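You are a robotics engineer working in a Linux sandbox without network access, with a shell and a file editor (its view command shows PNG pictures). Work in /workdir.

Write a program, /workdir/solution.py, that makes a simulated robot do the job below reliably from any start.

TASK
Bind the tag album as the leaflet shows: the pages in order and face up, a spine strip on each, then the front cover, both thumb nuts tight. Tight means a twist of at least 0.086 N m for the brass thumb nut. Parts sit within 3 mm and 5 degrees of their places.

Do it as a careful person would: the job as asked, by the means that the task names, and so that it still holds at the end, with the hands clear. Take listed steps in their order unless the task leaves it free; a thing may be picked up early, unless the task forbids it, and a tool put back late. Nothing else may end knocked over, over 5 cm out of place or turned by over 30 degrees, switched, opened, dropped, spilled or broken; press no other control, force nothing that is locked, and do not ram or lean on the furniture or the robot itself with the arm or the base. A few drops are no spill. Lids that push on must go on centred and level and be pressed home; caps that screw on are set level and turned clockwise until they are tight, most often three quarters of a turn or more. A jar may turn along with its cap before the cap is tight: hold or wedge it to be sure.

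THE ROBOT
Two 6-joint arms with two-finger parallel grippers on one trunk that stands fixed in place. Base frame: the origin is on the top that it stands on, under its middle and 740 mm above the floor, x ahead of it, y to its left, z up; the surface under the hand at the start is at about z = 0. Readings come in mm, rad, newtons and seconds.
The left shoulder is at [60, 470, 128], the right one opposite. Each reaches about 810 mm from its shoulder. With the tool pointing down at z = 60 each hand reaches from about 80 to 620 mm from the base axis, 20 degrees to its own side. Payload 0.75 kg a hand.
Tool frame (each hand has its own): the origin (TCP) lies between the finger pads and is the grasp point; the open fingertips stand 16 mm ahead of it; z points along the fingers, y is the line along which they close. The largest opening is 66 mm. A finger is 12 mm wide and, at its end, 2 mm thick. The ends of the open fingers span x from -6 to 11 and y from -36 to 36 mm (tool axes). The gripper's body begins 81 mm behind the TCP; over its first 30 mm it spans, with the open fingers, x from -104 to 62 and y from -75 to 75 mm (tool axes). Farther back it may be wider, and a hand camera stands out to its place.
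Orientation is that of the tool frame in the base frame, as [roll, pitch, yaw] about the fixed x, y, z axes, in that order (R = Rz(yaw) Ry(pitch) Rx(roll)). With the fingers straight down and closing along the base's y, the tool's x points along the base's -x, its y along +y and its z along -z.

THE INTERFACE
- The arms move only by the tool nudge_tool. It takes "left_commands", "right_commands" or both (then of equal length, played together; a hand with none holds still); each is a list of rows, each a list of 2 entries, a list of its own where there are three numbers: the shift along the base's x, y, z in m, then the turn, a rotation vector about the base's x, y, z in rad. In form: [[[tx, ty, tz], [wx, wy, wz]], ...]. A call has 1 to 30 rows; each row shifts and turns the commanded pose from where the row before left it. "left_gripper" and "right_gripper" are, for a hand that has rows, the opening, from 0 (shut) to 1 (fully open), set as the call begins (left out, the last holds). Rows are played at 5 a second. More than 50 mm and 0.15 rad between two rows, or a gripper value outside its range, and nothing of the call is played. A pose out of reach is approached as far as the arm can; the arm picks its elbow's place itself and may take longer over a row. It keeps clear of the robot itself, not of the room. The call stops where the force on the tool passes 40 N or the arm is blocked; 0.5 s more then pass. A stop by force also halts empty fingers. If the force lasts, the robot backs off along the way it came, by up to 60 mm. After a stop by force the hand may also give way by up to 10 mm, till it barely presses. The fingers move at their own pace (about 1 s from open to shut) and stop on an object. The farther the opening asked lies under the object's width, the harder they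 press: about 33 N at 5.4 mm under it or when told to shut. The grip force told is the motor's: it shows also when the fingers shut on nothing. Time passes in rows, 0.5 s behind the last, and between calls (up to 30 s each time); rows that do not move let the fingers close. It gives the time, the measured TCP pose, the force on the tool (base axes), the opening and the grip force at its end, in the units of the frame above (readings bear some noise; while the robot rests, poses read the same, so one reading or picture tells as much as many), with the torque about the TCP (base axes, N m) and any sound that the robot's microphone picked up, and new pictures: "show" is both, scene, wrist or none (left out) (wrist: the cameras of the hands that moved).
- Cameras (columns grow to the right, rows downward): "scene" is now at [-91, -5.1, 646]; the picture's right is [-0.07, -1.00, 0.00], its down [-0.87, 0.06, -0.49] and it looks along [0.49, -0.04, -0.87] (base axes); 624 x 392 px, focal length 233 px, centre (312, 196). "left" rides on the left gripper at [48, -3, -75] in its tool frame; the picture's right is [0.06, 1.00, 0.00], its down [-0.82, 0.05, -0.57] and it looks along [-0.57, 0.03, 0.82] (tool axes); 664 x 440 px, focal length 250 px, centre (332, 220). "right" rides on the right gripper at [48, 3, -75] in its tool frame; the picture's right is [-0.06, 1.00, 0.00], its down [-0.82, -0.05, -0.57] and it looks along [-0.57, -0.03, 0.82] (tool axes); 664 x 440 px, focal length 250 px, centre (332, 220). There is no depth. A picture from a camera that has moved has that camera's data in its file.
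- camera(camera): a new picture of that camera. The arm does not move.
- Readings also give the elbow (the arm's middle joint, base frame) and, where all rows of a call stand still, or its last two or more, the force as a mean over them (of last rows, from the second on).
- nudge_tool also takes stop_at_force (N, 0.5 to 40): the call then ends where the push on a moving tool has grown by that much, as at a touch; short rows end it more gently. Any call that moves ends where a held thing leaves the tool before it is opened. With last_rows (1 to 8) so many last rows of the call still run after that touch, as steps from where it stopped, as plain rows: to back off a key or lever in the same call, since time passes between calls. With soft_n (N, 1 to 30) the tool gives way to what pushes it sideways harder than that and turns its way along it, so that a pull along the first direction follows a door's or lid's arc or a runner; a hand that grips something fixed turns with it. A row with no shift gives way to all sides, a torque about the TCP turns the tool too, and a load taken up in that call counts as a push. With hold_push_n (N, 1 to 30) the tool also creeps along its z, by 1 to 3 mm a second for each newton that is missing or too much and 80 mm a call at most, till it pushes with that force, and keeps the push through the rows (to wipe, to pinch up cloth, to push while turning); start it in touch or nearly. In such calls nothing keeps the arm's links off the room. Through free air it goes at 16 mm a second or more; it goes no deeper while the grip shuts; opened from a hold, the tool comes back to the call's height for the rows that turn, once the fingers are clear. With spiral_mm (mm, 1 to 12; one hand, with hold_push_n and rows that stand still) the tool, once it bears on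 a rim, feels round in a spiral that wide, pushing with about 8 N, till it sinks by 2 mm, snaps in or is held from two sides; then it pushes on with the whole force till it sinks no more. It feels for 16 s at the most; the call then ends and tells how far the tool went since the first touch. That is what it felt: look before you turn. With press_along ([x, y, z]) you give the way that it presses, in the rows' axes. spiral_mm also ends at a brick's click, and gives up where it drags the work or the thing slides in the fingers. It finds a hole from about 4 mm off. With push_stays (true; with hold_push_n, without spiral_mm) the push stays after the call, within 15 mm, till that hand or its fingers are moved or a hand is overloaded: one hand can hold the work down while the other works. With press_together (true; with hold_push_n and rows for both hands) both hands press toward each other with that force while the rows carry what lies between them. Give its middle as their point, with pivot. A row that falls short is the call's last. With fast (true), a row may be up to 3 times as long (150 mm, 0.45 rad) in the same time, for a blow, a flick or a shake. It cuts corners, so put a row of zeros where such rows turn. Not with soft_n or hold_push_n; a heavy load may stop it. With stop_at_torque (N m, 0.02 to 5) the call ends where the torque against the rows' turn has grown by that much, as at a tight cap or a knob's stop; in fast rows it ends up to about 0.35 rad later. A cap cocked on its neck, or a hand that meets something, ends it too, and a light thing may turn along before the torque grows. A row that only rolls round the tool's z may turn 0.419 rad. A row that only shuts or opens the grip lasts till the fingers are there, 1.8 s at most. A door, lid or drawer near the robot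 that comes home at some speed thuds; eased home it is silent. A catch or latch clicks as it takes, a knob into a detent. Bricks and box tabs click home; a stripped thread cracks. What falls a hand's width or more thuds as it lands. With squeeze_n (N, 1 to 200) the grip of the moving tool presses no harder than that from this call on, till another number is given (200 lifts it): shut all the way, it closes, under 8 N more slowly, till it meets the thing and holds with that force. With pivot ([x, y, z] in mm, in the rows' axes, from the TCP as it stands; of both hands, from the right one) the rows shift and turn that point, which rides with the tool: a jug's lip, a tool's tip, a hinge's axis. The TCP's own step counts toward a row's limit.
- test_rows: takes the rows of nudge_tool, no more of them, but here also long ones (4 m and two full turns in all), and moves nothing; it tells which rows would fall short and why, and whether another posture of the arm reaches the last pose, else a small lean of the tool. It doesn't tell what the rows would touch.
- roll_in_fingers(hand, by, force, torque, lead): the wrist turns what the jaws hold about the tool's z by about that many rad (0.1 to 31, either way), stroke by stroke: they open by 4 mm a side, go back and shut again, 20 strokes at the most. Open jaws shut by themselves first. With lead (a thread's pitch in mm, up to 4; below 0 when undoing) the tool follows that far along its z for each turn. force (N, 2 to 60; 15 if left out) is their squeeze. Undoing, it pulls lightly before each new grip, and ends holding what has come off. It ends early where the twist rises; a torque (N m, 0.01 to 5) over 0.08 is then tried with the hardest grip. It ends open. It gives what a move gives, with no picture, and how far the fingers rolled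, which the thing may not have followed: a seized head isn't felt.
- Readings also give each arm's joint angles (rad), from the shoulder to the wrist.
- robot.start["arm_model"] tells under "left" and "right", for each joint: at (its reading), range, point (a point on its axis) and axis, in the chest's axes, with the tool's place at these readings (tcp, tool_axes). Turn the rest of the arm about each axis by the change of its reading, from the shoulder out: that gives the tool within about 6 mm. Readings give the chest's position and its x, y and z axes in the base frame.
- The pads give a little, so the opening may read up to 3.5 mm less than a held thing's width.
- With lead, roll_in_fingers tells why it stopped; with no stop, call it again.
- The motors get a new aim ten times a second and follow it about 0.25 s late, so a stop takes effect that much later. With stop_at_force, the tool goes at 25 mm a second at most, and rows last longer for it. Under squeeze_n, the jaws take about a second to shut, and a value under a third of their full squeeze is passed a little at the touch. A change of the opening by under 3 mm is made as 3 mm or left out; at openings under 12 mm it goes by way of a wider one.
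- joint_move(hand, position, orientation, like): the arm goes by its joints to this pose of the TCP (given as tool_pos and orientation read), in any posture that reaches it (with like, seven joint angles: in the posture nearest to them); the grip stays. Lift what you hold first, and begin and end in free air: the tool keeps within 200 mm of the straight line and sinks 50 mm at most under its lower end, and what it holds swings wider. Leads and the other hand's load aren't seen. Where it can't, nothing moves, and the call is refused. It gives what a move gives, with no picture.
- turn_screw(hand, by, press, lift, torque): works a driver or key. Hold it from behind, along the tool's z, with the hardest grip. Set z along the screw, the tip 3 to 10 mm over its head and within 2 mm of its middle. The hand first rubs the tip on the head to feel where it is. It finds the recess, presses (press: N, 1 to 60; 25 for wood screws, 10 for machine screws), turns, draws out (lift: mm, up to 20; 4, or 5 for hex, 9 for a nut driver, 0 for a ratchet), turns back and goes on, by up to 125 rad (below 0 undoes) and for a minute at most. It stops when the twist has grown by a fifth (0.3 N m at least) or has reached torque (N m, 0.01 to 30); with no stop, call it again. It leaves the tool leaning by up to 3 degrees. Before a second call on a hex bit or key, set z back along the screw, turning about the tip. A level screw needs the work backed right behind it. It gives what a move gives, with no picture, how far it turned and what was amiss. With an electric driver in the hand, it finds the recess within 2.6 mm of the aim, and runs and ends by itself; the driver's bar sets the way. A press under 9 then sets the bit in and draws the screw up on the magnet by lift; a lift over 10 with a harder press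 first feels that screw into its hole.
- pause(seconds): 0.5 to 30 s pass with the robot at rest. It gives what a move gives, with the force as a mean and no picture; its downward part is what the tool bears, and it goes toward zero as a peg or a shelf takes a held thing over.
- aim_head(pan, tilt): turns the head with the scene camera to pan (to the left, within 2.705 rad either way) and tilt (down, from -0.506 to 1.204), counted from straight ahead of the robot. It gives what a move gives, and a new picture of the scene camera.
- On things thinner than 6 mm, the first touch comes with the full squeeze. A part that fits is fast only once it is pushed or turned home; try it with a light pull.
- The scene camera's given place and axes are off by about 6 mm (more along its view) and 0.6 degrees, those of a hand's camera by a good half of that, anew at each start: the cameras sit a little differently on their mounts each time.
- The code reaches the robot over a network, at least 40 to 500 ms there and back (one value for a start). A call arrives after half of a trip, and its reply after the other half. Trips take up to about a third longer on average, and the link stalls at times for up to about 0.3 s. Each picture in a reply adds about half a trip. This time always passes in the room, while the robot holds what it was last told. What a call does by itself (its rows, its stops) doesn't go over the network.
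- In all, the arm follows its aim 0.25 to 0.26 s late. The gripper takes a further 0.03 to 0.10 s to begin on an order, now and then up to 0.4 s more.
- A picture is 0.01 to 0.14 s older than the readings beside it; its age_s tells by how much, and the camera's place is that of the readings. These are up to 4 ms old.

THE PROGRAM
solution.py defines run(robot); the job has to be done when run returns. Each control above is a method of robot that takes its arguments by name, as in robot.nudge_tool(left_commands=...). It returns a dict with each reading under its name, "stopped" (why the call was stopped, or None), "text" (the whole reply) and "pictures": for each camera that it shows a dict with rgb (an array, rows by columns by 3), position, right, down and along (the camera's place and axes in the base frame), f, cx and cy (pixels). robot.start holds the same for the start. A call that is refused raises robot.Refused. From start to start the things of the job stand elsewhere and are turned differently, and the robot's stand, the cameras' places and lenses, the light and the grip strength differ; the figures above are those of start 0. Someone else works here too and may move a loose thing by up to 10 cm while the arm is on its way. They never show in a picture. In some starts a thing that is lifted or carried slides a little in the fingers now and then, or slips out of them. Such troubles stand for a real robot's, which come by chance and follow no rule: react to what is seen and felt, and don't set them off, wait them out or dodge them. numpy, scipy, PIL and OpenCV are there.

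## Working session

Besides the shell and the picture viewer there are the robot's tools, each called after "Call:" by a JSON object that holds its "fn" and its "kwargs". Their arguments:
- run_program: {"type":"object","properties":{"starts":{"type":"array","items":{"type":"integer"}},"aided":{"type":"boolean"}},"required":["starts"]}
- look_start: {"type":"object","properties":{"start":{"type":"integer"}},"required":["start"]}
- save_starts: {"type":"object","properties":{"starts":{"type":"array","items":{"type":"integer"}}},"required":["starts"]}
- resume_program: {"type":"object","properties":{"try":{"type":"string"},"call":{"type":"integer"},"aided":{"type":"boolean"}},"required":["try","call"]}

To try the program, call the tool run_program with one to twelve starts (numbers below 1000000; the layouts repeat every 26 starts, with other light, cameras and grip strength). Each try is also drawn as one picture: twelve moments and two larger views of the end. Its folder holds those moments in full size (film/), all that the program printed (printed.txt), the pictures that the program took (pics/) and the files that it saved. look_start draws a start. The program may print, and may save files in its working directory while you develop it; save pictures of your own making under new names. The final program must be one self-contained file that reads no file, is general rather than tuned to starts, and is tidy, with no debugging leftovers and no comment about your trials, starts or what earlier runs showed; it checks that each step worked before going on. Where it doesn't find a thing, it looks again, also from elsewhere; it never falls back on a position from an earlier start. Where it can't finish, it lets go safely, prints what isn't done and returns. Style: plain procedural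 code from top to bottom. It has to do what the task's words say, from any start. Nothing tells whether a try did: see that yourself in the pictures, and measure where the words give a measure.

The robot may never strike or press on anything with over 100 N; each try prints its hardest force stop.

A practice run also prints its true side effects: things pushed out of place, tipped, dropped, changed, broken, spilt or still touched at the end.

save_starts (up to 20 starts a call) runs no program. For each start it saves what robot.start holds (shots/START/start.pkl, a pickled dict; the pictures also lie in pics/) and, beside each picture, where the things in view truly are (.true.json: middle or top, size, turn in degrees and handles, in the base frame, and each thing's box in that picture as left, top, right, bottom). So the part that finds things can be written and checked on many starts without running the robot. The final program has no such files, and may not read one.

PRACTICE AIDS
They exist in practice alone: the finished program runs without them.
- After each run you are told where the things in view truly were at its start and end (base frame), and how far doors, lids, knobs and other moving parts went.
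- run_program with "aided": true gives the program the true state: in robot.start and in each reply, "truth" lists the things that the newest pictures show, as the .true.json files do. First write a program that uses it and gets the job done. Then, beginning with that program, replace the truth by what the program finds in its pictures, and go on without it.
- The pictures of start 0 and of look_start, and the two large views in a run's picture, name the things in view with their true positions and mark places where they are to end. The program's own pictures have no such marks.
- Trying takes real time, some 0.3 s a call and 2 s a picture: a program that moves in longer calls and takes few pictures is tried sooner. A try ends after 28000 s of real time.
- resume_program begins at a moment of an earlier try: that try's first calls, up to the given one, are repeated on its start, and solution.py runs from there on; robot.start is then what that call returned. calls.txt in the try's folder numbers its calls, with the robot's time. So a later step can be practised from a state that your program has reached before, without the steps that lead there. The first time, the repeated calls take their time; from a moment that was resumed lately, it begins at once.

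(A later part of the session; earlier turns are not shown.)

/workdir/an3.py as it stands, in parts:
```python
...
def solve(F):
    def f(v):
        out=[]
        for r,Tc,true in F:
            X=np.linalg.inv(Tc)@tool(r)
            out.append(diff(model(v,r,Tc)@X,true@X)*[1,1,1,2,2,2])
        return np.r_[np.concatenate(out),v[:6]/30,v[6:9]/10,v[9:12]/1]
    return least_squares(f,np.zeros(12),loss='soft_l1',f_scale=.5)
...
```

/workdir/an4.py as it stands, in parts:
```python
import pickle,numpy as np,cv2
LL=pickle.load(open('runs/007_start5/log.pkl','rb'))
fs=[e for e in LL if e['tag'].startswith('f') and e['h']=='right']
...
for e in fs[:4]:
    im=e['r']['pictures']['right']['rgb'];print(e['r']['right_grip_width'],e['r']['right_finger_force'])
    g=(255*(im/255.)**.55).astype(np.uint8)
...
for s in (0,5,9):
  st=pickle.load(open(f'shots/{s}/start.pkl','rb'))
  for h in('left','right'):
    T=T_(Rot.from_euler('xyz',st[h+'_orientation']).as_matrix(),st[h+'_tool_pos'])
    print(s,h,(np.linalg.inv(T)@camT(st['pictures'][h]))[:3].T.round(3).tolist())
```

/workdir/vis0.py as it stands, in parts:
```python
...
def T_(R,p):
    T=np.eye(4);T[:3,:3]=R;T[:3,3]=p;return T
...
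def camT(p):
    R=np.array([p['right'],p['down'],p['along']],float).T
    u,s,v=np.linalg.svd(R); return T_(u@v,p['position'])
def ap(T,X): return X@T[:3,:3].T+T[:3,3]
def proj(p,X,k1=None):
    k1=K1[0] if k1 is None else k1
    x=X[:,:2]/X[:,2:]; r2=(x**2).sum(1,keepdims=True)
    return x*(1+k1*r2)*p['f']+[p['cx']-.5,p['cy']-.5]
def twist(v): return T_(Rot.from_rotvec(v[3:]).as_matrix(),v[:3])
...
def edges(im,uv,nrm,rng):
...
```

View /workdir/pics/m.png

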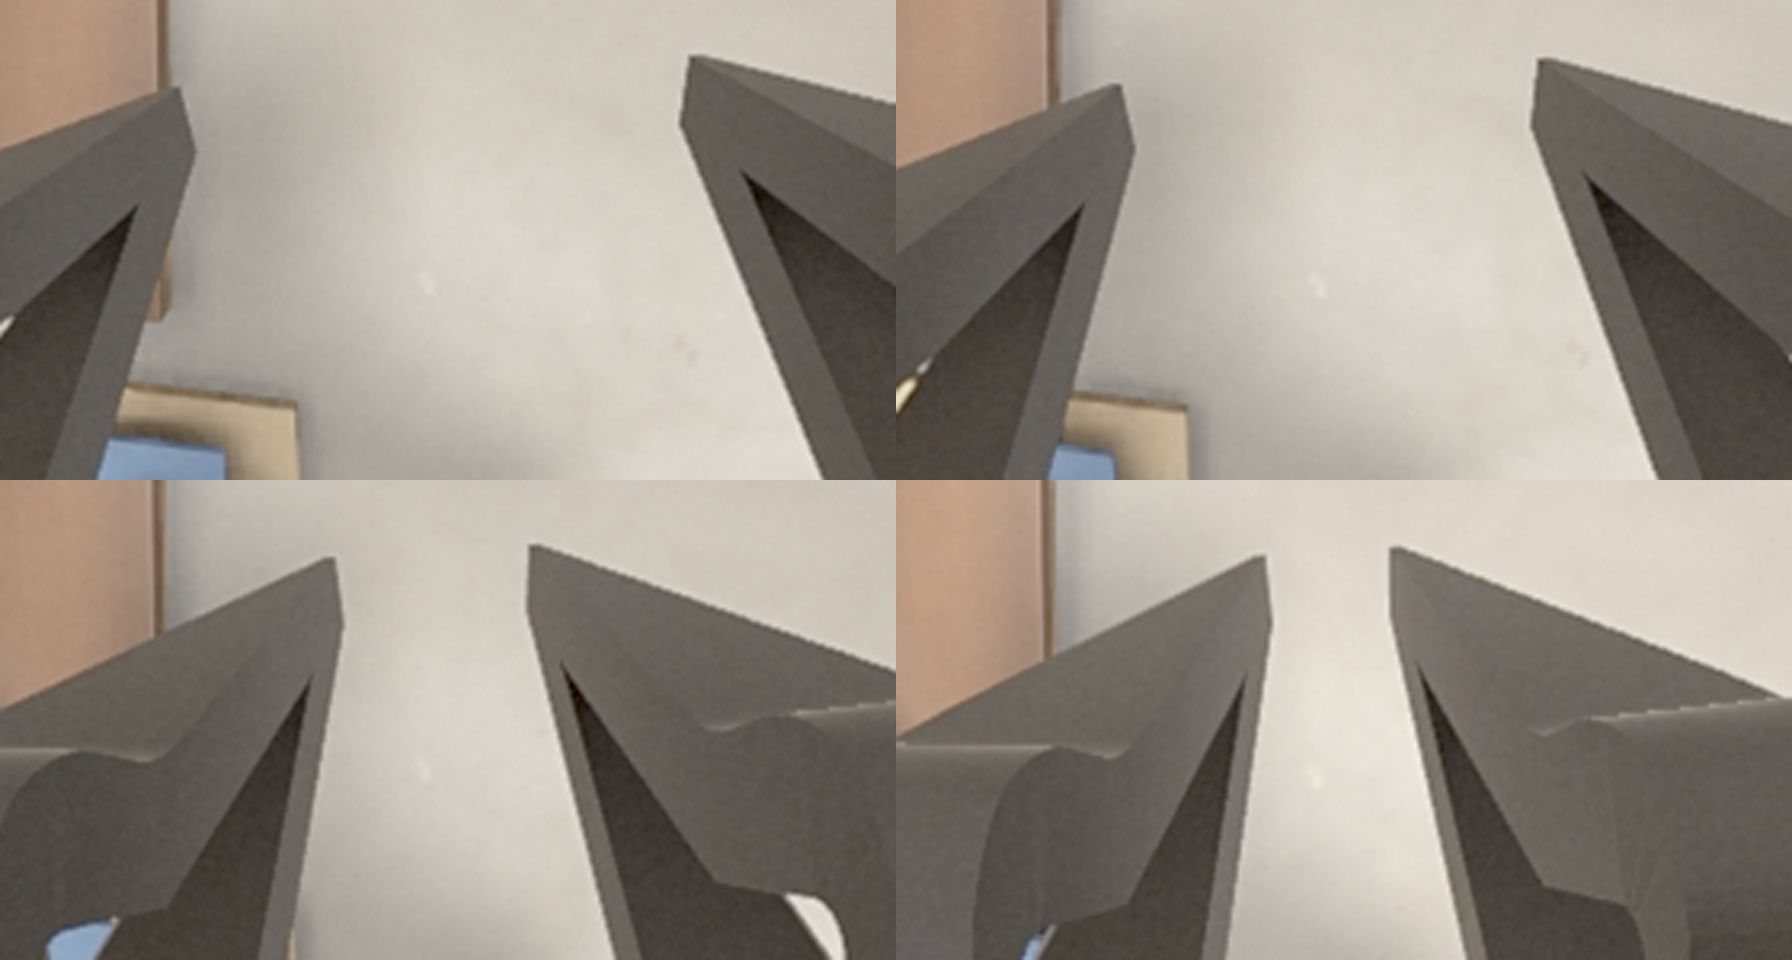

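```bash
cd /workdir; cat > an5.py <<'E'
from vis0 import *
import pickle
np.set_printoptions(precision=2,suppress=True,linewidth=160)
def tool(r,h): return T_(Rot.from_euler('xyz',r[h+'_orientation']).as_matrix(),r[h+'_tool_pos'])
obs=[];mounts=[]
for s in range(26):
    st=pickle.load(open(f'shots/{s}/start.pkl','rb'))
    for h in('left','right'):
        mounts.append(np.linalg.inv(tool(st,h))@camT(st['pictures'][h]))
        obs.append((len(mounts)-1,st['pictures'][h],66.))
for e in pickle.load(open('runs/007_start5/log.pkl','rb')):
    if e['tag'] in('f54','f25','f16'): obs.append((10+(e['h']=='right'),e['r']['pictures'][e['h']],float(e['tag'][1:])))
# A(x,y,z) B(x,y,z) C(x,y) at z=-45, D(x,y) at z=-10, A2 (x,y)
G=np.array([7.,0,16,-1,0,16,-22,5,18,13,7,1.5])
def pts(G,w):
    A,B,C,D,A2=G[:3],G[3:6],np.r_[G[6:8],-45],np.r_[G[8:10],-10],np.r_[G[10:12],G[2]]
    X=[];Dd=[]
    for sg in(-1,1):
        for a,b,t in((A,B,np.linspace(.2,.8,5)),(B,C,np.linspace(.05,.9,20)),(A2,D,np.linspace(.1,.9,14))):
            X.append((a+t[:,None]*(b-a)+[0,w/2,0])*[1,sg,1]);Dd.append(np.tile((b-a)*[1,sg,1]/np.linalg.norm(b-a),(len(t),1)))
    return np.vstack(X),np.vstack(Dd)
V=np.zeros((52,6))
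def cam(k,v): return np.linalg.inv(T_(np.eye(3),v[:3])@mounts[k]@twist(np.r_[0,0,0,np.radians(v[3:])]))
def meas(k,p,w,rng):
    X,D=pts(G,w);T=cam(k,V[k]);uv=proj(p,ap(T,X));d=proj(p,ap(T,X+.1*D))-uv;d/=np.linalg.norm(d,axis=1,keepdims=True);n=d[:,::-1]*[1,-1]
    im=np.minimum(p['rgb'].astype(np.float32),110)
    off,st=edges(im,uv,n,rng);return uv+n*off[:,None],n,st>15
from scipy.sparse import lil_matrix
for it,rng in enumerate((20,14,10,7,5,3,2,2)):
    M=[meas(k,p,w,rng) for k,p,w in obs]
    def f(x):
        g=x[:12] if it>1 else G;v=x[12:].reshape(-1,6)
        return np.r_[np.concatenate([((proj(p,ap(cam(k,v[k]),pts(g,w)[0]))-tg)*n).sum(1)*ok for (k,p,w),(tg,n,ok) in zip(obs,M)]),(v/[10,10,10,1,1,1]).ravel(),(x[:12]-G)*.01]
    N=78;S=lil_matrix((N*len(obs)+312+12,324));S[:N*len(obs),:12]=1
    for i,(k,_,_) in enumerate(obs):S[N*i:N*i+N,12+6*k:18+6*k]=1
    for j in range(312):S[N*len(obs)+j,12+j]=1
    for j in range(12):S[N*len(obs)+312+j,j]=1
    r=least_squares(f,np.r_[G,V.ravel()],jac_sparsity=S,loss='cauchy',f_scale=max(.3,rng/5),max_nfev=15)
    V=r.x[12:].reshape(-1,6)
    if it>1:G=r.x[:12]
    m=V[:,:3].mean(0)*[1,0,1]
    print(rng,G,np.median(abs(r.fun[:N*len(obs)])),V.mean(0),V.std(0))
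print(V[10],V[11]);P=np.array([m[:3,3] for m in mounts])
print('true mount L',(P+V[:,:3])[::2].mean(0),(P+V[:,:3])[::2].std(0),'R',(P+V[:,:3])[1::2].mean(0),(P+V[:,:3])[1::2].std(0),'given std',P[::2].std(0))
print(np.sort(np.median(abs(r.fun[:N*len(obs)]).reshape(-1,N),1)))
E
time python3 an5.py
```

```text
20 [  7.    0.   16.   -1.    0.   16.  -22.    5.   18.   13.    7.    1.5] 2.125253952810619 [-0.08  0.06  0.39  0.07  0.14 -0.08] [1.15 0.53 0.55 1.12 0.82 0.3 ]
14 [  7.    0.   16.   -1.    0.   16.  -22.    5.   18.   13.    7.    1.5] 1.5294735687354821 [-0.23  0.07  0.62  0.1   0.13 -0.12] [1.53 0.6  0.91 1.14 0.8  0.31]
10 [  7.09   0.11  16.43  -0.38  -0.2   15.94 -22.38   5.89  14.6   12.99   9.29   1.58] 0.7158627583058637 [-0.21  0.05  0.63  0.13  0.11 -0.1 ] [1.6  0.6  1.14 1.09 0.78 0.3 ]
7 [  7.    -0.01  16.5   -0.54  -0.05  16.03 -22.55   5.99  14.66  12.99   9.25   1.56] 0.5743106923009544 [-0.21  0.04  0.62  0.13  0.11 -0.09] [1.64 0.61 1.23 1.05 0.75 0.29]
5 [  6.98  -0.04  16.48  -0.61  -0.    16.04 -22.53   5.99  14.64  13.04   9.26   1.62] 0.457509936818256 [-0.2   0.05  0.62  0.13  0.12 -0.08] [1.67 0.61 1.29 1.04 0.74 0.3 ]
3 [  7.02  -0.06  16.47  -0.61  -0.01  16.08 -22.58   6.02  14.64  13.09   9.27   1.63] 0.3507548457622974 [-0.2   0.05  0.62  0.13  0.13 -0.08] [1.7  0.62 1.32 1.02 0.73 0.31]
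2 [  7.02  -0.06  16.47  -0.59   0.01  16.12 -22.62   6.02  14.65  13.12   9.25   1.64] 0.2730707704047438 [-0.2   0.06  0.62  0.13  0.14 -0.08] [1.71 0.62 1.35 1.02 0.73 0.32]
2 [  7.03  -0.06  16.48  -0.56   0.01  16.18 -22.66   6.02  14.63  13.18   9.24   1.66] 0.2523046392986057 [-0.2   0.06  0.62  0.12  0.14 -0.08] [1.74 0.63 1.37 1.01 0.72 0.32]
[-2.94  0.09  4.39 -0.64  0.71 -0.13] [ 3.61  0.91 -1.57 -0.25 -0.48  0.19]
true mount L [ 48.14  -2.85 -73.81] [1.73 0.77 1.54] R [ 47.38   2.89 -74.66] [1.47 0.98 1.03] given std [0.69 0.8  0.18]
[0.03 0.04 0.04 0.09 0.13 0.14 0.14 0.14 0.17 0.17 0.17 0.17 0.18 0.19 0.2  0.2  0.2  0.21 0.21 0.21 0.22 0.23 0.23 0.23 0.25 0.25 0.25 0.26 0.27 0.28 0.29
 0.29 0.29 0.3  0.31 0.32 0.32 0.32 0.34 0.34 0.35 0.35 0.36 0.39 0.4  0.4  0.4  0.42 0.44 0.47 0.48 0.49 0.51 0.53 0.57 0.58 0.62 0.64]
real	0m20.957s
user	0m20.692s
sys	0m0.444s
```

```bash
cd /workdir; python3 - <<'E'
from vis0 import *
import pickle
np.set_printoptions(precision=2,suppress=True,linewidth=160)
def tool(r,h): return T_(Rot.from_euler('xyz',r[h+'_orientation']).as_matrix(),r[h+'_tool_pos'])
for e in pickle.load(open('runs/007_start5/log.pkl','rb'))[::5]:
    h=e['h']
    if h in e['r'].get('pictures',{}):
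        M=np.linalg.inv(tool(e['r'],h))@camT(e['r']['pictures'][h]); print(h,M[:3,3],np.degrees(Rot.from_matrix(M[:3,:3]).as_rotvec()))
for s in (0,3,5,7,9):
  st=pickle.load(open(f'shots/{s}/start.pkl','rb'))
  for h in('left','right'):
    M=np.linalg.inv(tool(st,h))@camT(st['pictures'][h]); print(s,h,M[:3,3],np.degrees(Rot.from_matrix(M[:3,:3]).as_rotvec()))
E
python3 - <<'E'
s=open('/workdir/an5.py').read()
a=s.index("from scipy.sparse");b=s.index("print(V[10]")
s=s[:a]+'''
N=78
def res(i,g,v,M):
    k,p,w=obs[i];tg,n,ok=M[i]
    return ((proj(p,ap(cam(k,v),pts(g,w)[0]))-tg)*n).sum(1)*ok
for it,rng in enumerate((20,14,10,7,5,5,3,3,2,2,2)):
    M=[meas(k,p,w,rng) for k,p,w in obs]
    for gn in range(3):
        H=np.zeros((324,324));b=np.zeros(324);RR=[]
        for i,(k,_,_) in enumerate(obs):
            r0=res(i,G,V[k],M);RR.append(r0)
            Jm=np.array([(res(i,G+1e-3*e,V[k],M)-r0)/1e-3 for e in np.eye(12)]+[(res(i,G,V[k]+1e-3*e,M)-r0)/1e-3 for e in np.eye(6)]).T
            w=1/(1+(r0/max(.3,rng/5))**2);ix=np.r_[:12,12+6*k:18+6*k]
            H[np.ix_(ix,ix)]+=Jm.T@(Jm*w[:,None]);b[ix]+=Jm.T@(w*r0)
        pr=np.r_[np.ones(12)*1e-3,np.tile(1/np.array([3,3,3,.35,.35,.35])**2*.5,52)]
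        d=-np.linalg.solve(H+np.diag(pr),b+pr*np.r_[np.zeros(12),V.ravel()]);G=G+d[:12];V=V+d[12:].reshape(-1,6)
    if it>8:print(rng,G,np.median(np.abs(RR)),V.mean(0),V.std(0))
'''+s[b:].replace("abs(r.fun[:N*len(obs)]).reshape(-1,N)","np.abs(RR)")
open('/workdir/an5.py','w').write(s)
E
python3 an5.py
```

```text
left [ 49.12  -2.95 -73.94] [-28.02 -26.45  83.54]
left [ 47.91  -3.98 -73.85] [-28.17 -26.42  83.53]
left [ 47.85  -3.72 -74.5 ] [-28.05 -26.46  83.53]
left [ 46.84  -3.29 -73.97] [-28.2  -26.3   83.57]
left [ 48.78  -2.31 -73.96] [-28.03 -26.42  83.56]
left [ 46.8   -2.76 -73.71] [-28.11 -26.39  83.54]
left [ 47.74  -3.73 -73.87] [-28.13 -26.53  83.58]
left [ 47.69  -4.07 -73.87] [-28.12 -26.44  83.59]
left [ 48.41  -3.99 -73.85] [-28.19 -26.5   83.59]
right [ 49.41   3.56 -75.7 ] [-26.84 -28.46  90.09]
0 left [ 48.49  -3.99 -73.93] [-27.89 -26.37  83.59]
0 right [ 47.55   1.57 -75.92] [-26.73 -28.52  90.25]
3 left [ 48.86  -3.36 -74.2 ] [-28.12 -26.46  83.51]
3 right [ 47.91   1.12 -75.76] [-26.98 -28.58  90.05]
5 left [ 49.    -3.12 -74.  ] [-28.02 -26.45  83.52]
5 right [ 48.76   1.42 -75.55] [-26.84 -28.63  90.13]
7 left [ 47.31  -3.49 -73.96] [-28.01 -26.48  83.64]
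7 right [ 46.98   2.91 -75.73] [-26.93 -28.55  90.22]
9 left [ 47.26  -1.54 -73.72] [-28.04 -26.45  83.68]
9 right [ 49.09   3.98 -75.95] [-26.87 -28.59  90.16]
2 [ 78.04   2.81  -2.61   0.18  -0.01  18.27 -22.36   6.16  14.42  12.98  12.85  10.  ] 0.060261694499486776 [-0.   -0.1   0.   -0.    0.06 -0.05] [3.38 2.08 3.72 0.14 0.2  0.23]
2 [ 85.24   3.2   -4.23   0.19  -0.02  18.22 -22.36   6.16  14.42  12.96  13.18  10.7 ] 0.058152331639905526 [-0.   -0.11 -0.   -0.    0.07 -0.05] [3.38 2.08 3.72 0.14 0.2  0.22]
[-3.54  1.02  2.25  0.15  0.17 -0.11] [ 4.01  0.32 -4.75  0.06 -0.13  0.21]
true mount L [ 48.87  -3.12 -75.76] [3.48 1.79 3.51] R [ 47.05   2.83 -73.96] [2.42 2.05 3.03] given std [0.69 0.8  0.18]
[0.03 0.03 0.03 0.04 0.04 0.04 0.04 0.04 0.04 0.04 0.05 0.05 0.05 0.05 0.05 0.05 0.05 0.05 0.05 0.05 0.05 0.05 0.05 0.05 0.05 0.06 0.06 0.06 0.06 0.06 0.06
 0.06 0.06 0.06 0.06 0.06 0.06 0.06 0.06 0.06 0.06 0.07 0.07 0.07 0.07 0.07 0.08 0.08 0.08 0.09 0.09 0.09 0.09 0.1  0.1  0.1  0.13 0.25]
```

```bash
cd /workdir; python3 - <<'E'
s=open('/workdir/an5.py').read()
s=s.replace("mounts.append(np.linalg.inv(tool(st,h))@camT(st['pictures'][h]))","mounts.append(T_(Rot.from_rotvec(np.radians([-28.08,-26.44,83.57] if h=='left' else [-26.86,-28.55,90.16])).as_matrix(),[48,-3 if h=='left' else 3,-75]))")
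s=s.replace("A,B,C,D,A2=G[:3],G[3:6],np.r_[G[6:8],-45],np.r_[G[8:10],-10],np.r_[G[10:12],G[2]]","A,B,C,D,A2=np.r_[G[3]+8,G[1:3]],G[3:6],np.r_[G[6:8],-45],np.r_[G[8:10],-10],np.r_[G[10:12],G[5]]")
s=s.replace("pr=np.r_[np.ones(12)*1e-3","pr=np.r_[np.ones(12)*.3")
s=s.replace("[3,3,3,.35,.35,.35]","[3,2,3,.2,.2,.2]")
open('/workdir/an5.py','w').write(s)
E
python3 an5.py
```

```text
2 [  7.     0.14  15.44  -0.59   0.19  15.66 -22.3    6.16  14.37  13.12   9.18   1.97] 0.12067726906535468 [ 0.   -0.07 -0.   -0.    0.04  0.  ] [3.13 1.88 3.42 0.09 0.13 0.19]
2 [  7.     0.13  15.44  -0.59   0.19  15.66 -22.3    6.16  14.36  13.13   9.18   1.97] 0.11961055533875375 [ 0.   -0.07 -0.   -0.    0.04  0.  ] [3.13 1.88 3.42 0.09 0.13 0.19]
[-2.42  0.95  3.08  0.13  0.11 -0.18] [ 4.77 -1.3  -5.56  0.07 -0.16  0.18]
true mount L [ 48.9   -3.02 -75.89] [3.47 1.77 3.56] R [ 47.1    2.89 -74.11] [2.43 1.99 3.03] given std [0. 0. 0.]
[0.05 0.05 0.07 0.07 0.07 0.07 0.07 0.08 0.08 0.08 0.08 0.08 0.08 0.09 0.09 0.09 0.09 0.09 0.09 0.09 0.09 0.1  0.1  0.1  0.1  0.1  0.11 0.12 0.12 0.12 0.13
 0.13 0.13 0.14 0.14 0.14 0.14 0.14 0.15 0.15 0.15 0.15 0.16 0.17 0.17 0.17 0.17 0.17 0.19 0.19 0.19 0.19 0.19 0.19 0.2  0.21 0.23 0.35]
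```

```bash
cd /workdir; cat >> an5.py <<'E'
RR=np.array(RR);print('mean res',np.median(RR[:52],0)[:39]);print(np.median(RR[:52],0)[39:]);print(RR[-1,:39]);print(RR[-4,:39])
E
python3 an5.py | tail -9
```

```text
 0.13 0.13 0.14 0.14 0.14 0.14 0.14 0.15 0.15 0.15 0.15 0.16 0.17 0.17 0.17 0.17 0.17 0.19 0.19 0.19 0.19 0.19 0.19 0.2  0.21 0.23 0.35]
mean res [ 0.03  0.07  0.05  0.03  0.04  0.02  0.02 -0.   -0.02  0.01 -0.01 -0.01 -0.01  0.02  0.03  0.02  0.01  0.02 -0.08 -0.03 -0.01 -0.02 -0.01 -0.03 -0.03 -0.04
 -0.01  0.    0.02  0.01 -0.01  0.04  0.03  0.02  0.03  0.04  0.03  0.04  0.04]
[ 0.05  0.01 -0.01  0.02  0.05 -0.   -0.   -0.03 -0.    0.01  0.03 -0.   -0.02 -0.05 -0.05 -0.03 -0.01  0.01 -0.02  0.01 -0.02 -0.03  0.01 -0.05 -0.02 -0.02
 -0.02  0.02  0.02  0.03  0.01  0.03 -0.01  0.02  0.01  0.02  0.04  0.04  0.03]
[ 0.17  0.23  0.22  0.08  0.15  0.39  0.26  0.18  0.3   0.34  0.32  0.32  0.31  0.27  0.21  0.21  0.25  0.24  0.19  0.04  0.    0.01  0.22  0.05  0.19 -0.48
 -0.46 -0.42 -0.36 -0.32 -0.32 -0.33 -0.32 -0.26 -0.22 -0.25 -0.17 -0.22 -0.11]
[-0.21 -0.24 -0.21 -0.26 -0.24 -0.05  0.06  0.04  0.18  0.09  0.17  0.04 -0.1  -0.23 -0.23 -0.15 -0.02  0.05  0.17  0.28  0.26  0.17  0.26  0.33  0.22  0.07
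  0.03  0.02  0.   -0.02 -0.   -0.03 -0.09 -0.06 -0.03 -0.02 -0.01 -0.13 -0.1 ]
```

```bash
cd /workdir; cat > an6.py <<'E'
from vis0 import *
import pickle,json,collections
np.set_printoptions(precision=2,suppress=True,linewidth=160)
def feat(c):
    l=np.log(np.asarray(c,float)+8);return np.stack([l[...,0]-l[...,1],l[...,2]-l[...,1],l[...,1]],-1)
D=collections.defaultdict(list)
def samp(p,X):
    uv=proj(p,ap(np.linalg.inv(camT(p)),X)).round().astype(int)
    ok=(uv[:,0]>=0)&(uv[:,0]<624)&(uv[:,1]>=0)&(uv[:,1]<392)
    return p['rgb'][uv[ok,1],uv[ok,0]]
for s in range(26):
    st=pickle.load(open(f'shots/{s}/start.pkl','rb'));p=st['pictures']['scene']
    g=np.array([(x,y,0) for x in range(90,200,8) for y in range(-250,250,8)],float)
    w=np.median(feat(samp(p,g)),0);D['table'].append(w)
    for t in json.load(open(f'shots/{s}/pics/000_scene.true.json'))['things']:
        n=t['name']
        if not any(k in n for k in('page','back','cover','board')) :continue
        l,u,r,b=t['box'];c=p['rgb'][u:b,l:r].reshape(-1,3)
        F=(feat(c)-w).astype(np.float32)*[1,1,.4]
        d=np.linalg.norm(F[::3,None]-F[None,::3],axis=2);k=(d<.08).sum(1).argmax()
        D[n].append(F[::3][d[k]<.08].mean(0)/[1,1,.4])
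for n,v in D.items(): print(n,np.median(v,0),np.percentile(v,10,0),np.percentile(v,90,0))
for e in pickle.load(open('runs/007_start5/log.pkl','rb'))[::4]:
    h=e['h']
    if h in e['r'].get('pictures',{}):
        im=e['r']['pictures'][h]['rgb'];F=feat(im).reshape(-1,3);m=(abs(F[:,0]-.04)<.1)&(abs(F[:,1]+.06)<.12)&(F[:,2]>4.5)
        print(h,np.median(F[m],0),m.mean().round(2),im.mean().round(0))
for s in range(0,26,3):
    st=pickle.load(open(f'shots/{s}/start.pkl','rb'));o=[]
    for h in('left','right'):
        F=feat(st['pictures'][h]['rgb'][:160]).reshape(-1,3);m=(abs(F[:,0]-.06)<.14)&(abs(F[:,1]+.08)<.14)&(F[:,2]>4.5)
        o.append(np.median(F[m],0))
    print(s,*o,D['table'][s])
E
python3 an6.py
```

```text
table [ 0.08 -0.12  5.18] [ 0.06 -0.14  5.11] [ 0.11 -0.09  5.26]
album back with two posts [ 0.02 -0.01 -0.35] [-0.   -0.19 -0.81] [ 0.28  0.   -0.08]
teal tag page [-0.56  0.   -0.04] [-0.59 -0.01 -0.14] [-0.55  0.01 -0.01]
cream tag page [-0.06 -0.01  0.36] [-0.08 -0.06  0.28] [-0.02  0.05  0.4 ]
red tag page [ 0.65 -0.1  -0.5 ] [ 0.63 -0.11 -0.57] [ 0.67 -0.09 -0.44]
blue tag page [-0.26  0.32 -0.22] [-0.27  0.31 -0.69] [-0.24  0.34 -0.15]
album front cover [ 0.3  -0.25 -0.86] [ 0.28 -0.27 -1.01] [ 0.31 -0.24 -0.74]
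album parts board [ 0.13 -0.21 -0.06] [ 0.06 -0.22 -0.11] [ 0.13 -0.11 -0.  ]
tag page board [ 0.01 -0.02  0.04] [ 0.01 -0.21 -0.03] [ 0.13 -0.01  0.11]
left [ 0.   -0.06  5.17] 0.53 122.0
left [ 0.01 -0.07  5.18] 0.42 113.0
left [ 0.01 -0.06  5.18] 0.46 118.0
left [ 0.   -0.06  5.04] 0.38 101.0
left [ 0.   -0.05  5.19] 0.39 120.0
left [ 0.   -0.06  5.14] 0.39 109.0
left [ 0.   -0.06  5.19] 0.45 122.0
left [ 0.   -0.06  5.16] 0.49 117.0
left [ 0.01 -0.06  5.04] 0.52 106.0
left [ 0.01 -0.06  5.16] 0.42 104.0
right [ 0.06 -0.09  5.15] 0.61 115.0
right [ 0.06 -0.09  5.14] 0.59 111.0
0 [ 0.07 -0.09  5.16] [ 0.07 -0.11  5.03] [ 0.06 -0.09  5.2 ]
3 [ 0.06 -0.12  5.19] [ 0.05 -0.1   5.15] [ 0.09 -0.12  5.25]
6 [ 0.11 -0.14  5.09] [ 0.08 -0.12  5.13] [ 0.08 -0.12  5.12]
9 [ 0.09 -0.14  5.08] [ 0.07 -0.14  5.16] [ 0.09 -0.15  5.11]
12 [ 0.12 -0.14  5.23] [ 0.06 -0.11  5.16] [ 0.07 -0.12  5.19]
15 [ 0.08 -0.13  5.06] [ 0.08 -0.13  5.1 ] [ 0.05 -0.12  5.  ]
18 [ 0.1  -0.16  4.95] [ 0.07 -0.12  5.14] [ 0.09 -0.15  5.15]
21 [ 0.1  -0.14  5.24] [ 0.08 -0.14  5.12] [ 0.08 -0.14  5.25]
24 [ 0.06 -0.08  5.37] [ 0.05 -0.13  5.21] [ 0.06 -0.08  5.19]
```

```bash
mkdir -p /workdir/src; cd /workdir; cat > src/a_head.py <<'E'
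"""Binds the tag album: pages and spine strips onto the posts, then the cover and both thumb nuts.

Lengths are in mm, angles in rad unless a name says degrees. Poses are 4 x 4 matrices. A part's
frame lies in the middle of its top face, x along it, y towards its spine, z up.
"""
from types import SimpleNamespace

import cv2
import numpy as np
from scipy.optimize import least_squares
from scipy.spatial.transform import Rotation

DEG = np.pi / 180
JOINTS = [0, 1, 3, 4, 5, 6]
FULL_OPENING = 66.0
TIP = 16.0

job = SimpleNamespace()


class Trouble(Exception):
    """A step could not be finished."""


# ---------------------------------------------------------------- poses

def frame(position=(0, 0, 0), turn=(0, 0, 0)):
    pose = np.eye(4)
    pose[:3, :3] = cv2.Rodrigues(np.array(turn, float))[0]
    pose[:3, 3] = position
    return pose


def shift(x=0.0, y=0.0, z=0.0):
    return frame((x, y, z))


def lying(x, y, z, yaw):
    return frame((x, y, z), (0, 0, yaw))


def yaw_of(pose):
    return np.arctan2(pose[1, 0], pose[0, 0])


def tilt_of(pose):
    return np.arccos(np.clip(pose[2, 2], -1, 1))


def wrap(angle):
    return (angle + np.pi) % (2 * np.pi) - np.pi


def inverse(pose):
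    return np.linalg.inv(pose)


def carry(pose, points):
    return np.asarray(points, float) @ pose[:3, :3].T + pose[:3, 3]


def gap(goal, pose):
    """The shift and the turn, in the outer frame's axes, that lead from pose to goal."""
    turn = Rotation.from_matrix(goal[:3, :3] @ pose[:3, :3].T).as_rotvec()
    return np.r_[goal[:3, 3] - pose[:3, 3], turn]


E
cat > src/b_arm.py <<'E'
# ---------------------------------------------------------------- arms

def make_arm(name, start):
    model = start["arm_model"][name]
    side = 1 if name == "left" else -1
    chest = np.array(start["chest position"], float)
    axes = np.array(model["axis"], float)[JOINTS]
    home = frame(model["tcp"] + chest, Rotation.from_matrix(np.transpose(model["tool_axes"])).as_rotvec())
    lens = (-28.08, -26.44, 83.57) if name == "left" else (-26.86, -28.55, 90.16)
    arm = SimpleNamespace(
        name=name, side=side, home=home, at=np.array(model["at"])[JOINTS],
        axes=axes / np.linalg.norm(axes, axis=1, keepdims=True),
        points=np.array(model["point"])[JOINTS] + chest, limits=np.array(model["range"])[JOINTS],
        mount=frame((48, -3 * side, -75), np.array(lens) * DEG), offsets=np.zeros(6), sightings=[],
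        band=np.array([0.008, 0.009, 0.009, 0.005, 0.004, 0.007]), white=None)
    read_arm(arm, start)
    told = chain(arm, arm.q)[0]
    upright = lying(*told[:3, 3], 0) @ frame(turn=(0, np.pi, 0))
    level = np.linalg.norm(gap(upright, told)[3:]) < 4 * DEG
    arm.aim = solve(arm, upright, arm.q) if level else arm.q.copy()
    arm.slack = arm.aim - arm.q
    return arm


def chain(arm, q):
    """The tool's pose and its Jacobian at these joint angles."""
    pose, axes, points = np.eye(4), [], []
    for axis, point, angle in zip(arm.axes, arm.points, q - arm.at):
        axes.append(pose[:3, :3] @ axis)
        points.append(carry(pose, point))
        link = frame(turn=axis * angle)
        link[:3, 3] = point - link[:3, :3] @ point
        pose = pose @ link
    pose = pose @ arm.home
    return pose, np.vstack([np.cross(axes, pose[:3, 3] - np.array(points)).T, np.transpose(axes)])


def solve(arm, goal, q):
    """The joint angles near q that give this tool pose."""
    for _ in range(60):
        pose, jacobian = chain(arm, q)
        step = np.linalg.lstsq(jacobian, gap(goal, pose), rcond=1e-7)[0]
        q = q + step / max(1, np.abs(step).max() / 0.3)
        if np.abs(step).max() < 1e-5:
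            break
    return q


def joints_for(arm, goal):
    """The joint readings at which the tool truly has this pose, or None if it is out of reach."""
    q = solve(arm, goal, arm.q + arm.offsets)
    missed = np.abs(gap(goal, chain(arm, q)[0])).max() > 0.05
    q = q - arm.offsets
    q[5] = wrap(q[5])
    if missed or np.any(q < arm.limits[:, 0] + 0.04) or np.any(q > arm.limits[:, 1] - 0.04):
        return None
    return q


def tool(arm):
    return chain(arm, arm.q + arm.offsets)[0]


def read_arm(arm, reply):
    told = frame(reply[arm.name + "_tool_pos"],
                 Rotation.from_euler("xyz", reply[arm.name + "_orientation"]).as_rotvec())
    arm.q = solve(arm, told, np.array(reply[arm.name + "_joint angles"])[JOINTS])
    arm.opening = reply[arm.name + "_grip_width"]


def note(reply):
    job.reply = reply
    for arm in job.arms:
        read_arm(arm, reply)
    return reply


def play(arm, aims, **options):
    """Sends the joint aims as rows. Tells why the motion was stopped, if it was."""
    for first in range(0, len(aims), 30):
        part = aims[first:first + 30]
        poses = [chain(arm, q)[0] for q in [arm.aim] + part]
        steps = [gap(after, before) for before, after in zip(poses, poses[1:])]
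        rows = [[(step[:3] / 1000).tolist(), step[3:].tolist()] for step in steps]
        reply = note(job.robot.nudge_tool(**{arm.name + "_commands": rows}, **options))
        arm.aim = part[-1]
        if reply["stopped"]:
            arm.aim = arm.q + arm.slack
            return reply["stopped"]
    return None


def plan(arm, goals, pace):
    """Joint readings along straight lines through the goals, easing in and out of each."""
    path, start = [], arm.q
    for goal in goals:
        end = joints_for(arm, goal)
        if end is None:
            raise Trouble(f"the {arm.name} hand cannot reach {goal[:3, 3].round()}")
        origin = chain(arm, start + arm.offsets)[0][:3, 3]
        rows = max(np.linalg.norm(goal[:3, 3] - origin) / pace, np.abs(end - start).sum() / 0.2,
                   abs(end[5] - start[5]) / 0.085)
        count = int(np.ceil(1.3 * rows)) + 1
        speed = np.minimum(1, np.minimum(np.arange(1, count + 1), np.arange(count, 0, -1)) / (1 + count / 5))
        for share in np.cumsum(speed) / speed.sum():
            q = start + share * (end - start) + arm.offsets
            pose = chain(arm, q)[0]
            pose[:3, 3] = origin + share * (goal[:3, 3] - origin)
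            path.append(solve(arm, pose, q) - arm.offsets)
        start = end
    return path


def follow(arm, path, **options):
    """Runs along the path, with each joint's aim led ahead by its friction."""
    aims, lean, turned, last = [], np.zeros(6), arm.q.copy(), arm.q
    for q in path:
        way = np.sign(q - last)
        fresh = (way != lean) & (np.abs(q - turned) > 0.001)
        lean = np.where(fresh, way, lean)
        turned = np.where(way == lean, q, turned)
        aims.append(q + arm.slack + lean * arm.band)
        last = q
    stopped = play(arm, aims + aims[-1:], **options)
    if not stopped:
        lag = arm.aim - arm.q
        arm.slack = np.where(lean != 0, lag - lean * arm.band, arm.slack)
    return stopped


def step_joints(arm, goal, moving, learn=True):
    """Takes the chosen joints to the goal and leaves all aims in the middle of their friction."""
    lean = np.sign(goal - arm.q) * moving
    rest = np.where(moving, goal, arm.q) + arm.slack
    push = rest + lean * arm.band
    stopped = play(arm, [push, push, push, rest])
    if learn and not stopped:
        short = (goal - arm.q) * lean
        change = np.clip(short / 2, 0.002 - arm.band, 0.016 - arm.band)
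        arm.band = arm.band + change
        arm.slack = arm.slack + lean * (short - change)
    return stopped


def settle(arm, goal, within=1.0):
    """Corrects the joints until the tool is this near to the goal."""
    q = joints_for(arm, goal)
    for _ in range(8):
        miss = gap(goal, tool(arm))
        if np.linalg.norm(miss[:3]) < within and np.linalg.norm(miss[3:]) < within * 0.5 * DEG:
            break
        levers = np.maximum(np.linalg.norm(chain(arm, q)[1][:3], axis=0), 120)
        stopped = step_joints(arm, q, np.abs(q - arm.q) * levers > within * 0.3)
        if stopped:
            return stopped
    return None


def go(arm, *goals, pace=35, within=None):
    """Moves through the goals. Tells why the motion was stopped, if it was."""
    stopped = follow(arm, plan(arm, goals, pace))
    if within and not stopped:
        stopped = settle(arm, goals[-1], within)
    return stopped


def aim_finely(arm, goal, point, within=0.15):
    """Uses the wrist alone to put a point of the tool over its goal and to match the goal's yaw."""
    for _ in range(12):
        pose, jacobian = chain(arm, arm.q + arm.offsets)
        lever = pose[:3, :3] @ point
        rates = np.vstack([(jacobian[:3] + np.cross(jacobian[3:].T, lever).T)[:2], jacobian[5] * 42])[:, 3:]
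        miss = np.r_[(carry(goal, point) - carry(pose, point))[:2], gap(goal, pose)[5] * 42]
        if np.abs(miss).max() < within:
            break
        step = np.r_[0, 0, 0, np.linalg.solve(rates, miss)]
        moving = np.r_[0, 0, 0, np.linalg.norm(rates, axis=0)] * np.abs(step) > within * 0.6
        stopped = step_joints(arm, arm.q + step, moving)
        if stopped:
            return stopped
    return None


def set_grip(arm, opening, squeeze=None):
    options = {arm.name + "_gripper": float(np.clip(opening / FULL_OPENING, 0, 1))}
    if squeeze:
        options["squeeze_n"] = squeeze
    return play(arm, [arm.q + arm.slack] * 6, **options)


E
cat > src/t_motion.py <<'E'
def run(robot):
    np.set_printoptions(precision=2,suppress=True,linewidth=170)
    job.robot=robot
    job.arms=[make_arm(n,robot.start) for n in('left','right')]
    global step_joints
    sj=step_joints;cnt=[0]
    def step_joints(arm,goal,moving,learn=True):
        q0=arm.q.copy();r=sj(arm,goal,moving,learn);cnt[0]+=1
        if V[0]:print('    want',(goal-q0)*moving*1000,'got',(arm.q-q0)*1000)
        return r
    V=[False]
    rng=np.random.default_rng(0)
    for arm in job.arms: go(arm,lying(300,400*arm.side,200,-np.pi/2*arm.side)@frame(turn=(0,np.pi,0)))
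    for arm in job.arms:
        down=lambda x,y,z,a=0:lying(x,y,z,-np.pi/2*arm.side+a)@frame(turn=(0,np.pi,0))
        for i in range(5):
            V[0]=(i==2 and arm.side==1)
            c=np.array([170,0,70.])+rng.normal(0,3,3);a=rng.normal(0,.03)
            go(arm,down(300,250*arm.side,90))
            g=down(*c,a);p=shift(-18,0,4)@g
            go(arm,shift(0,0,10)@p,p);e0=gap(p,tool(arm));cnt[0]=0;settle(arm,p,1.5);n0=cnt[0]
            go(arm,g,pace=8);e1=gap(g,tool(arm));cnt[0]=0
            settle(arm,g,1.0);n1=cnt[0];cnt[0]=0
            pt=np.array([-3,17,10.])
            aim_finely(arm,g,pt);n2=cnt[0]
            f=lambda:np.r_[carry(g,pt)-carry(tool(arm),pt),gap(g,tool(arm))[3:]/DEG]
            e2=f()
            note(robot.pause(seconds=2));e3=f()
            q=arm.q.copy();q[1]+=8/480
            step_joints(arm,q,np.array([0,1,0,0,0,0]),False);e4=f()
            print(arm.name,'travel',e0[:3],n0,'short',e1[:3],n1,n2,'fine',e2,'creep',(e3-e2)[:3],'dip',(e4-e3)[:3])
            go(arm,shift(0,0,-25)@g,pace=5);print('   down',f(),'band',arm.band*1000,'slack',arm.slack*1000)
            go(arm,shift(0,0,20)@g)
        go(arm,down(300,400*arm.side,150))
E
cat src/a_head.py src/b_arm.py src/t_motion.py > solution.py
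```

```text
(no output)
```

Call:
{"fn": "run_program", "kwargs": {"starts": [3]}}

```text
start 3: the program ran to its end; ended at 443 s after 245 calls; force stops 0; side effects: none; picture: runs/008_start3/film.png
truly, at the start (base frame, mm): album back with two posts middle [347.0, -69.0, 23.0], turned 34.0 degrees; black spine strip middle [281.0, -448.0, 16.0], turned -90.0 degrees; teal tag page middle [388.0, 90.0, 17.0], turned -90.0 degrees; black spine strip middle [323.0, -448.0, 16.0], turned -90.0 degrees; cream tag page middle [302.0, 250.0, 17.0], turned -90.0 degrees; black spine strip middle [365.0, -448.0, 16.0], turned -90.0 degrees; red tag page middle [388.0, 250.0, 17.0], turned -90.0 degrees; black spine strip middle [407.0, -448.0, 16.0], turned -90.0 degrees; blue tag page middle [302.0, 90.0, 17.0], turned -90.0 degrees; album front cover middle [386.0, -288.0, 16.0], turned -90.0 degrees; brass thumb nut middle [295.0, -256.0, 13.0], turned -90.0 degrees; brass thumb nut middle [296.0, -320.0, 13.0], turned -90.0 degrees; tag page board middle [345.0, 170.0, 7.0], turned -90.0 degrees; tag album leaflet middle [602.0, -108.0, 133.0], turned -99.0 degrees; album parts board middle [344.0, -368.0, 7.0], turned -90.0 degrees
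truly, at the end (base frame, mm): album back with two posts middle [347.0, -69.0, 23.0], turned 34.0 degrees; black spine strip middle [281.0, -448.0, 16.0], turned -90.0 degrees; teal tag page middle [388.0, 90.0, 17.0], turned -90.0 degrees; black spine strip middle [323.0, -448.0, 16.0], turned -90.0 degrees; cream tag page middle [302.0, 250.0, 17.0], turned -90.0 degrees; black spine strip middle [365.0, -448.0, 16.0], turned -90.0 degrees; red tag page middle [388.0, 250.0, 17.0], turned -90.0 degrees; black spine strip middle [407.0, -448.0, 16.0], turned -90.0 degrees; blue tag page middle [302.0, 90.0, 17.0], turned -90.0 degrees; album front cover middle [386.0, -288.0, 16.0], turned -90.0 degrees; brass thumb nut middle [295.0, -256.0, 13.0], turned -90.0 degrees; brass thumb nut middle [296.0, -320.0, 13.0], turned -90.0 degrees; rumpled yellow t-shirt middle [290.0, 474.0, 28.0], its own corners (two of the hem, then the upper outer ends) [[227.0, 492.0, 2.0], [256.0, 405.0, 2.0], [286.0, 378.0, 1.0], [246.0, 556.0, 1.0]], the middle of its top edge [389.0, 453.0, 2.0], 20% lying open; album parts board middle [344.0, -368.0, 7.0], turned -90.0 degrees; tag page board middle [345.0, 170.0, 7.0], turned -90.0 degrees; napkin middle [300.0, -653.0, 20.0], its own corners [[291.0, -565.0, 1.0], [278.0, -635.0, 6.0], [290.0, -757.0, 1.0], [381.0, -593.0, 1.0]], 24% lying open

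    want [0.   0.   0.   0.59 2.2  0.  ] got [-0.54  0.82 -2.79  1.3   6.35 -0.93]
    want [ 0.   16.67  0.    0.    0.    0.  ] got [-0.2  17.35  1.26  1.78 -7.97  1.25]
left travel [ 1.89 -2.5   8.53] 4 short [0.39 1.3  2.33] 2 8 fine [-0.09 -0.1  -1.84 -0.11 -0.09  0.06] creep [-0.1   0.22 -0.31] dip [0.23 0.07 8.9 ]
   down [-0.4   1.01 25.25  0.11 -0.09 -0.06] band [ 5.21 14.22  6.25  4.17  2.    4.14] slack [  1.93  -7.36   6.71  -5.2  -33.3   13.01]
left travel [ 0.22 -0.96 10.06] 5 short [ 0.52 -1.96  2.26] 7 12 fine [-0.28 -0.04 -9.18 -0.92 -0.   -0.07] creep [ 0.    0.42 -0.41] dip [0.01 0.25 5.53]
   down [-0.17  4.57 23.79  0.8   0.07  0.28] band [ 3.37 13.01  4.59  3.81  7.62  6.99] slack [  1.62  -4.2    9.04  -5.86 -25.8   13.95]
left travel [ 0.37 -0.15  9.53] 2 short [ 0.67 -1.75  2.63] 4 2 fine [-0.14  0.09 -0.19 -0.    0.09  0.12] creep [ 0.   -0.22 -0.19] dip [ 0.13 -0.74  7.79]
   down [ 0.48  1.38 23.05  0.17 -0.09  0.  ] band [ 3.37 11.95  5.29  2.9   4.84  2.95] slack [  3.98  -2.97   8.01  -6.03 -31.08  10.61]
right travel [-2.19  2.9   5.5 ] 3 short [-1.29  0.7   0.5 ] 8 11 fine [-0.03 -0.08  1.25 -0.29  0.2   0.1 ] creep [ 0.12  0.1  -0.13] dip [0.42 1.15 6.02]
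   down [ 1.66 -0.23 23.42 -0.17 -0.26 -0.01] band [ 4.49 11.39  4.56  4.9   4.15  3.1 ] slack [  0.05  -7.64  -5.59  -1.06 -12.82  -1.78]
right travel [-2.49  1.58  6.57] 8 short [-1.69  0.18  0.37] 8 11 fine [-0.08  0.15  1.47  0.23 -0.04 -0.08] creep [ 0.   0.1 -0.1] dip [0.11 0.6  4.21]
   down [-0.42 -1.21 23.39 -0.17  0.1   0.2 ] band [6.15 8.59 5.69 3.4  2.   3.46] slack [ -1.11  -8.47  -4.28   4.18 -12.63   1.65]
right travel [-0.27  2.76  4.07] 2 short [0.73 0.36 1.77] 4 12 fine [ 0.32  0.48 -1.01  0.11  0.03 -0.  ] creep [-0.01 -0.42 -0.09] dip [0.13 0.48 5.88]
   down [-0.39 -2.62 24.31 -0.4   0.21 -0.29] band [ 6.61 11.81  5.51  3.52  4.8   4.76] slack [ 1.34 -8.99 -6.79  1.46 -7.37  2.34]
right travel [3.62 2.72 7.54] 2 short [-0.18  0.32 -1.16] 8 12 fine [-0.26 -0.17 -0.19 -0.17 -0.09 -0.12] creep [ 0.2 -0.1 -0.2] dip [0.33 2.09 7.9 ]
   down [-0.88 -2.61 24.71 -0.4  -0.04  0.22] band [ 4.41 12.4   2.    2.92  2.62  5.16] slack [ -0.84 -12.1   -2.37   0.35 -11.94   0.3 ]
right travel [2.44 1.31 7.75] 2 short [-0.26 -0.59  0.15] 0 1 fine [-0.04  0.06 -0.07  0.06 -0.09 -0.11] creep [-0.1  -0.11 -0.2 ] dip [0.13 1.4  8.09]
   down [-0.17  0.17 23.95 -0.12  0.02  0.06] band [ 5.82 12.28  5.95  2.06  2.    4.75] slack [ -3.36  -5.3  -11.23   5.12 -10.47  -4.9 ]
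```

```bash
cd /workdir; cat $(ls -d runs/* | tail -1)/printed.txt | head -30
```

```text
left travel [-0.22 -1.1   6.92] 4 short [-0.92  1.4   0.82] 5 10 fine [ 0.09 -0.15 -6.24 -0.29 -0.09 -0.  ] creep [-0.1  0.2 -0.3] dip [ 0.04 -0.41  6.5 ]
   down [-0.65  1.22 22.37  0.52  0.09 -0.23] band [ 5.13 11.38  5.09  2.53  5.79  7.85] slack [  0.42   1.31   1.32  -4.48 -24.65   7.51]
left travel [-1.41 -0.22  9.11] 2 short [ 1.89 -1.02  0.81] 1 9 fine [-0.02  0.07 -1.2  -0.29  0.08  0.13] creep [-0.1   0.21 -0.3 ] dip [ 0.24 -1.15  6.9 ]
   down [ 0.09  1.89 22.78  0.4   0.04  0.13] band [ 5.84 10.84  2.    2.78  3.81  4.14] slack [ -1.43  -0.38   5.13  -7.   -25.96   9.96]
    want [ -2.19  -7.08 -18.02  -0.    14.61  -0.  ] got [ -5.05  -0.79 -13.41  -3.89  17.58  -0.85]
    want [ 2.86 -6.29 -4.61  0.   -2.97 -0.  ] got [ 1.01 -8.22 -8.57 -3.08 -1.07 -2.08]
    want [ 1.86  1.94  3.96  5.17 -0.    0.  ] got [ 4.26 -1.48  8.77  2.55  1.3  -1.5 ]
    want [-2.41  3.41 -4.82  2.62 -3.21  0.  ] got [-0.38  0.46 -0.78  0.98 -4.59 -0.66]
    want [-2.1  -6.97  3.72  1.87  2.63  0.  ] got [ -1.97 -10.77   0.14   1.4    4.78   1.6 ]
    want [-0.    3.8   3.58  0.   -2.14  0.  ] got [-0.51  3.55  2.69  1.35 -2.88 -0.92]
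    want [0.   0.   0.   0.   2.08 0.  ] got [-1.03  0.73 -1.24  1.06  5.87 -1.35]
    want [ 0.    0.    0.    1.49 -2.25  0.  ] got [ 0.65 -0.22 -0.68  1.26  0.14  0.27]
    want [ 0.    0.    0.   -1.34 -1.35  0.  ] got [ 0.51 -1.42  0.67 -1.11 -3.59  0.84]
    want [ 0.    0.    0.   -1.47  1.75  0.  ] got [-0.35  1.52 -2.58 -4.19  4.26  0.91]
    want [ 0.    0.    0.    3.56  0.69 -0.  ] got [-0.46 -1.43  1.74  4.19 -3.49 -1.71]
    want [0.   0.   0.   0.48 2.18 0.  ] got [ 0.65 -0.11 -0.51 -1.17  5.49  1.  ]
    want [ 0.    0.    0.    0.   -2.56  0.  ] got [ 0.23 -0.32  0.9  -1.07 -5.93  0.55]
    want [0.   0.   0.   0.59 2.2  0.  ] got [-0.54  0.82 -2.79  1.3   6.35 -0.93]
    want [ 0.   16.67  0.    0.    0.    0.  ] got [-0.2  17.35  1.26  1.78 -7.97  1.25]
left travel [ 1.89 -2.5   8.53] 4 short [0.39 1.3  2.33] 2 8 fine [-0.09 -0.1  -1.84 -0.11 -0.09  0.06] creep [-0.1   0.22 -0.31] dip [0.23 0.07 8.9 ]
   down [-0.4   1.01 25.25  0.11 -0.09 -0.06] band [ 5.21 14.22  6.25  4.17  2.    4.14] slack [  1.93  -7.36   6.71  -5.2  -33.3   13.01]
left travel [ 0.22 -0.96 10.06] 5 short [ 0.52 -1.96  2.26] 7 12 fine [-0.28 -0.04 -9.18 -0.92 -0.   -0.07] creep [ 0.    0.42 -0.41] dip [0.01 0.25 5.53]
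   down [-0.17  4.57 23.79  0.8   0.07  0.28] band [ 3.37 13.01  4.59  3.81  7.62  6.99] slack [  1.62  -4.2    9.04  -5.86 -25.8   13.95]
left travel [ 0.37 -0.15  9.53] 2 short [ 0.67 -1.75  2.63] 4 2 fine [-0.14  0.09 -0.19 -0.    0.09  0.12] creep [ 0.   -0.22 -0.19] dip [ 0.13 -0.74  7.79]
   down [ 0.48  1.38 23.05  0.17 -0.09  0.  ] band [ 3.37 11.95  5.29  2.9   4.84  2.95] slack [  3.98  -2.97   8.01  -6.03 -31.08  10.61]
right travel [-2.19  2.9   5.5 ] 3 short [-1.29  0.7   0.5 ] 8 11 fine [-0.03 -0.08  1.25 -0.29  0.2   0.1 ] creep [ 0.12  0.1  -0.13] dip [0.42 1.15 6.02]
   down [ 1.66 -0.23 23.42 -0.17 -0.26 -0.01] band [ 4.49 11.39  4.56  4.9   4.15  3.1 ] slack [  0.05  -7.64  -5.59  -1.06 -12.82  -1.78]
right travel [-2.49  1.58  6.57] 8 short [-1.69  0.18  0.37] 8 11 fine [-0.08  0.15  1.47  0.23 -0.04 -0.08] creep [ 0.   0.1 -0.1] dip [0.11 0.6  4.21]
   down [-0.42 -1.21 23.39 -0.17  0.1   0.2 ] band [6.15 8.59 5.69 3.4  2.   3.46] slack [ -1.11  -8.47  -4.28   4.18 -12.63   1.65]
right travel [-0.27  2.76  4.07] 2 short [0.73 0.36 1.77] 4 12 fine [ 0.32  0.48 -1.01  0.11  0.03 -0.  ] creep [-0.01 -0.42 -0.09] dip [0.13 0.48 5.88]
```

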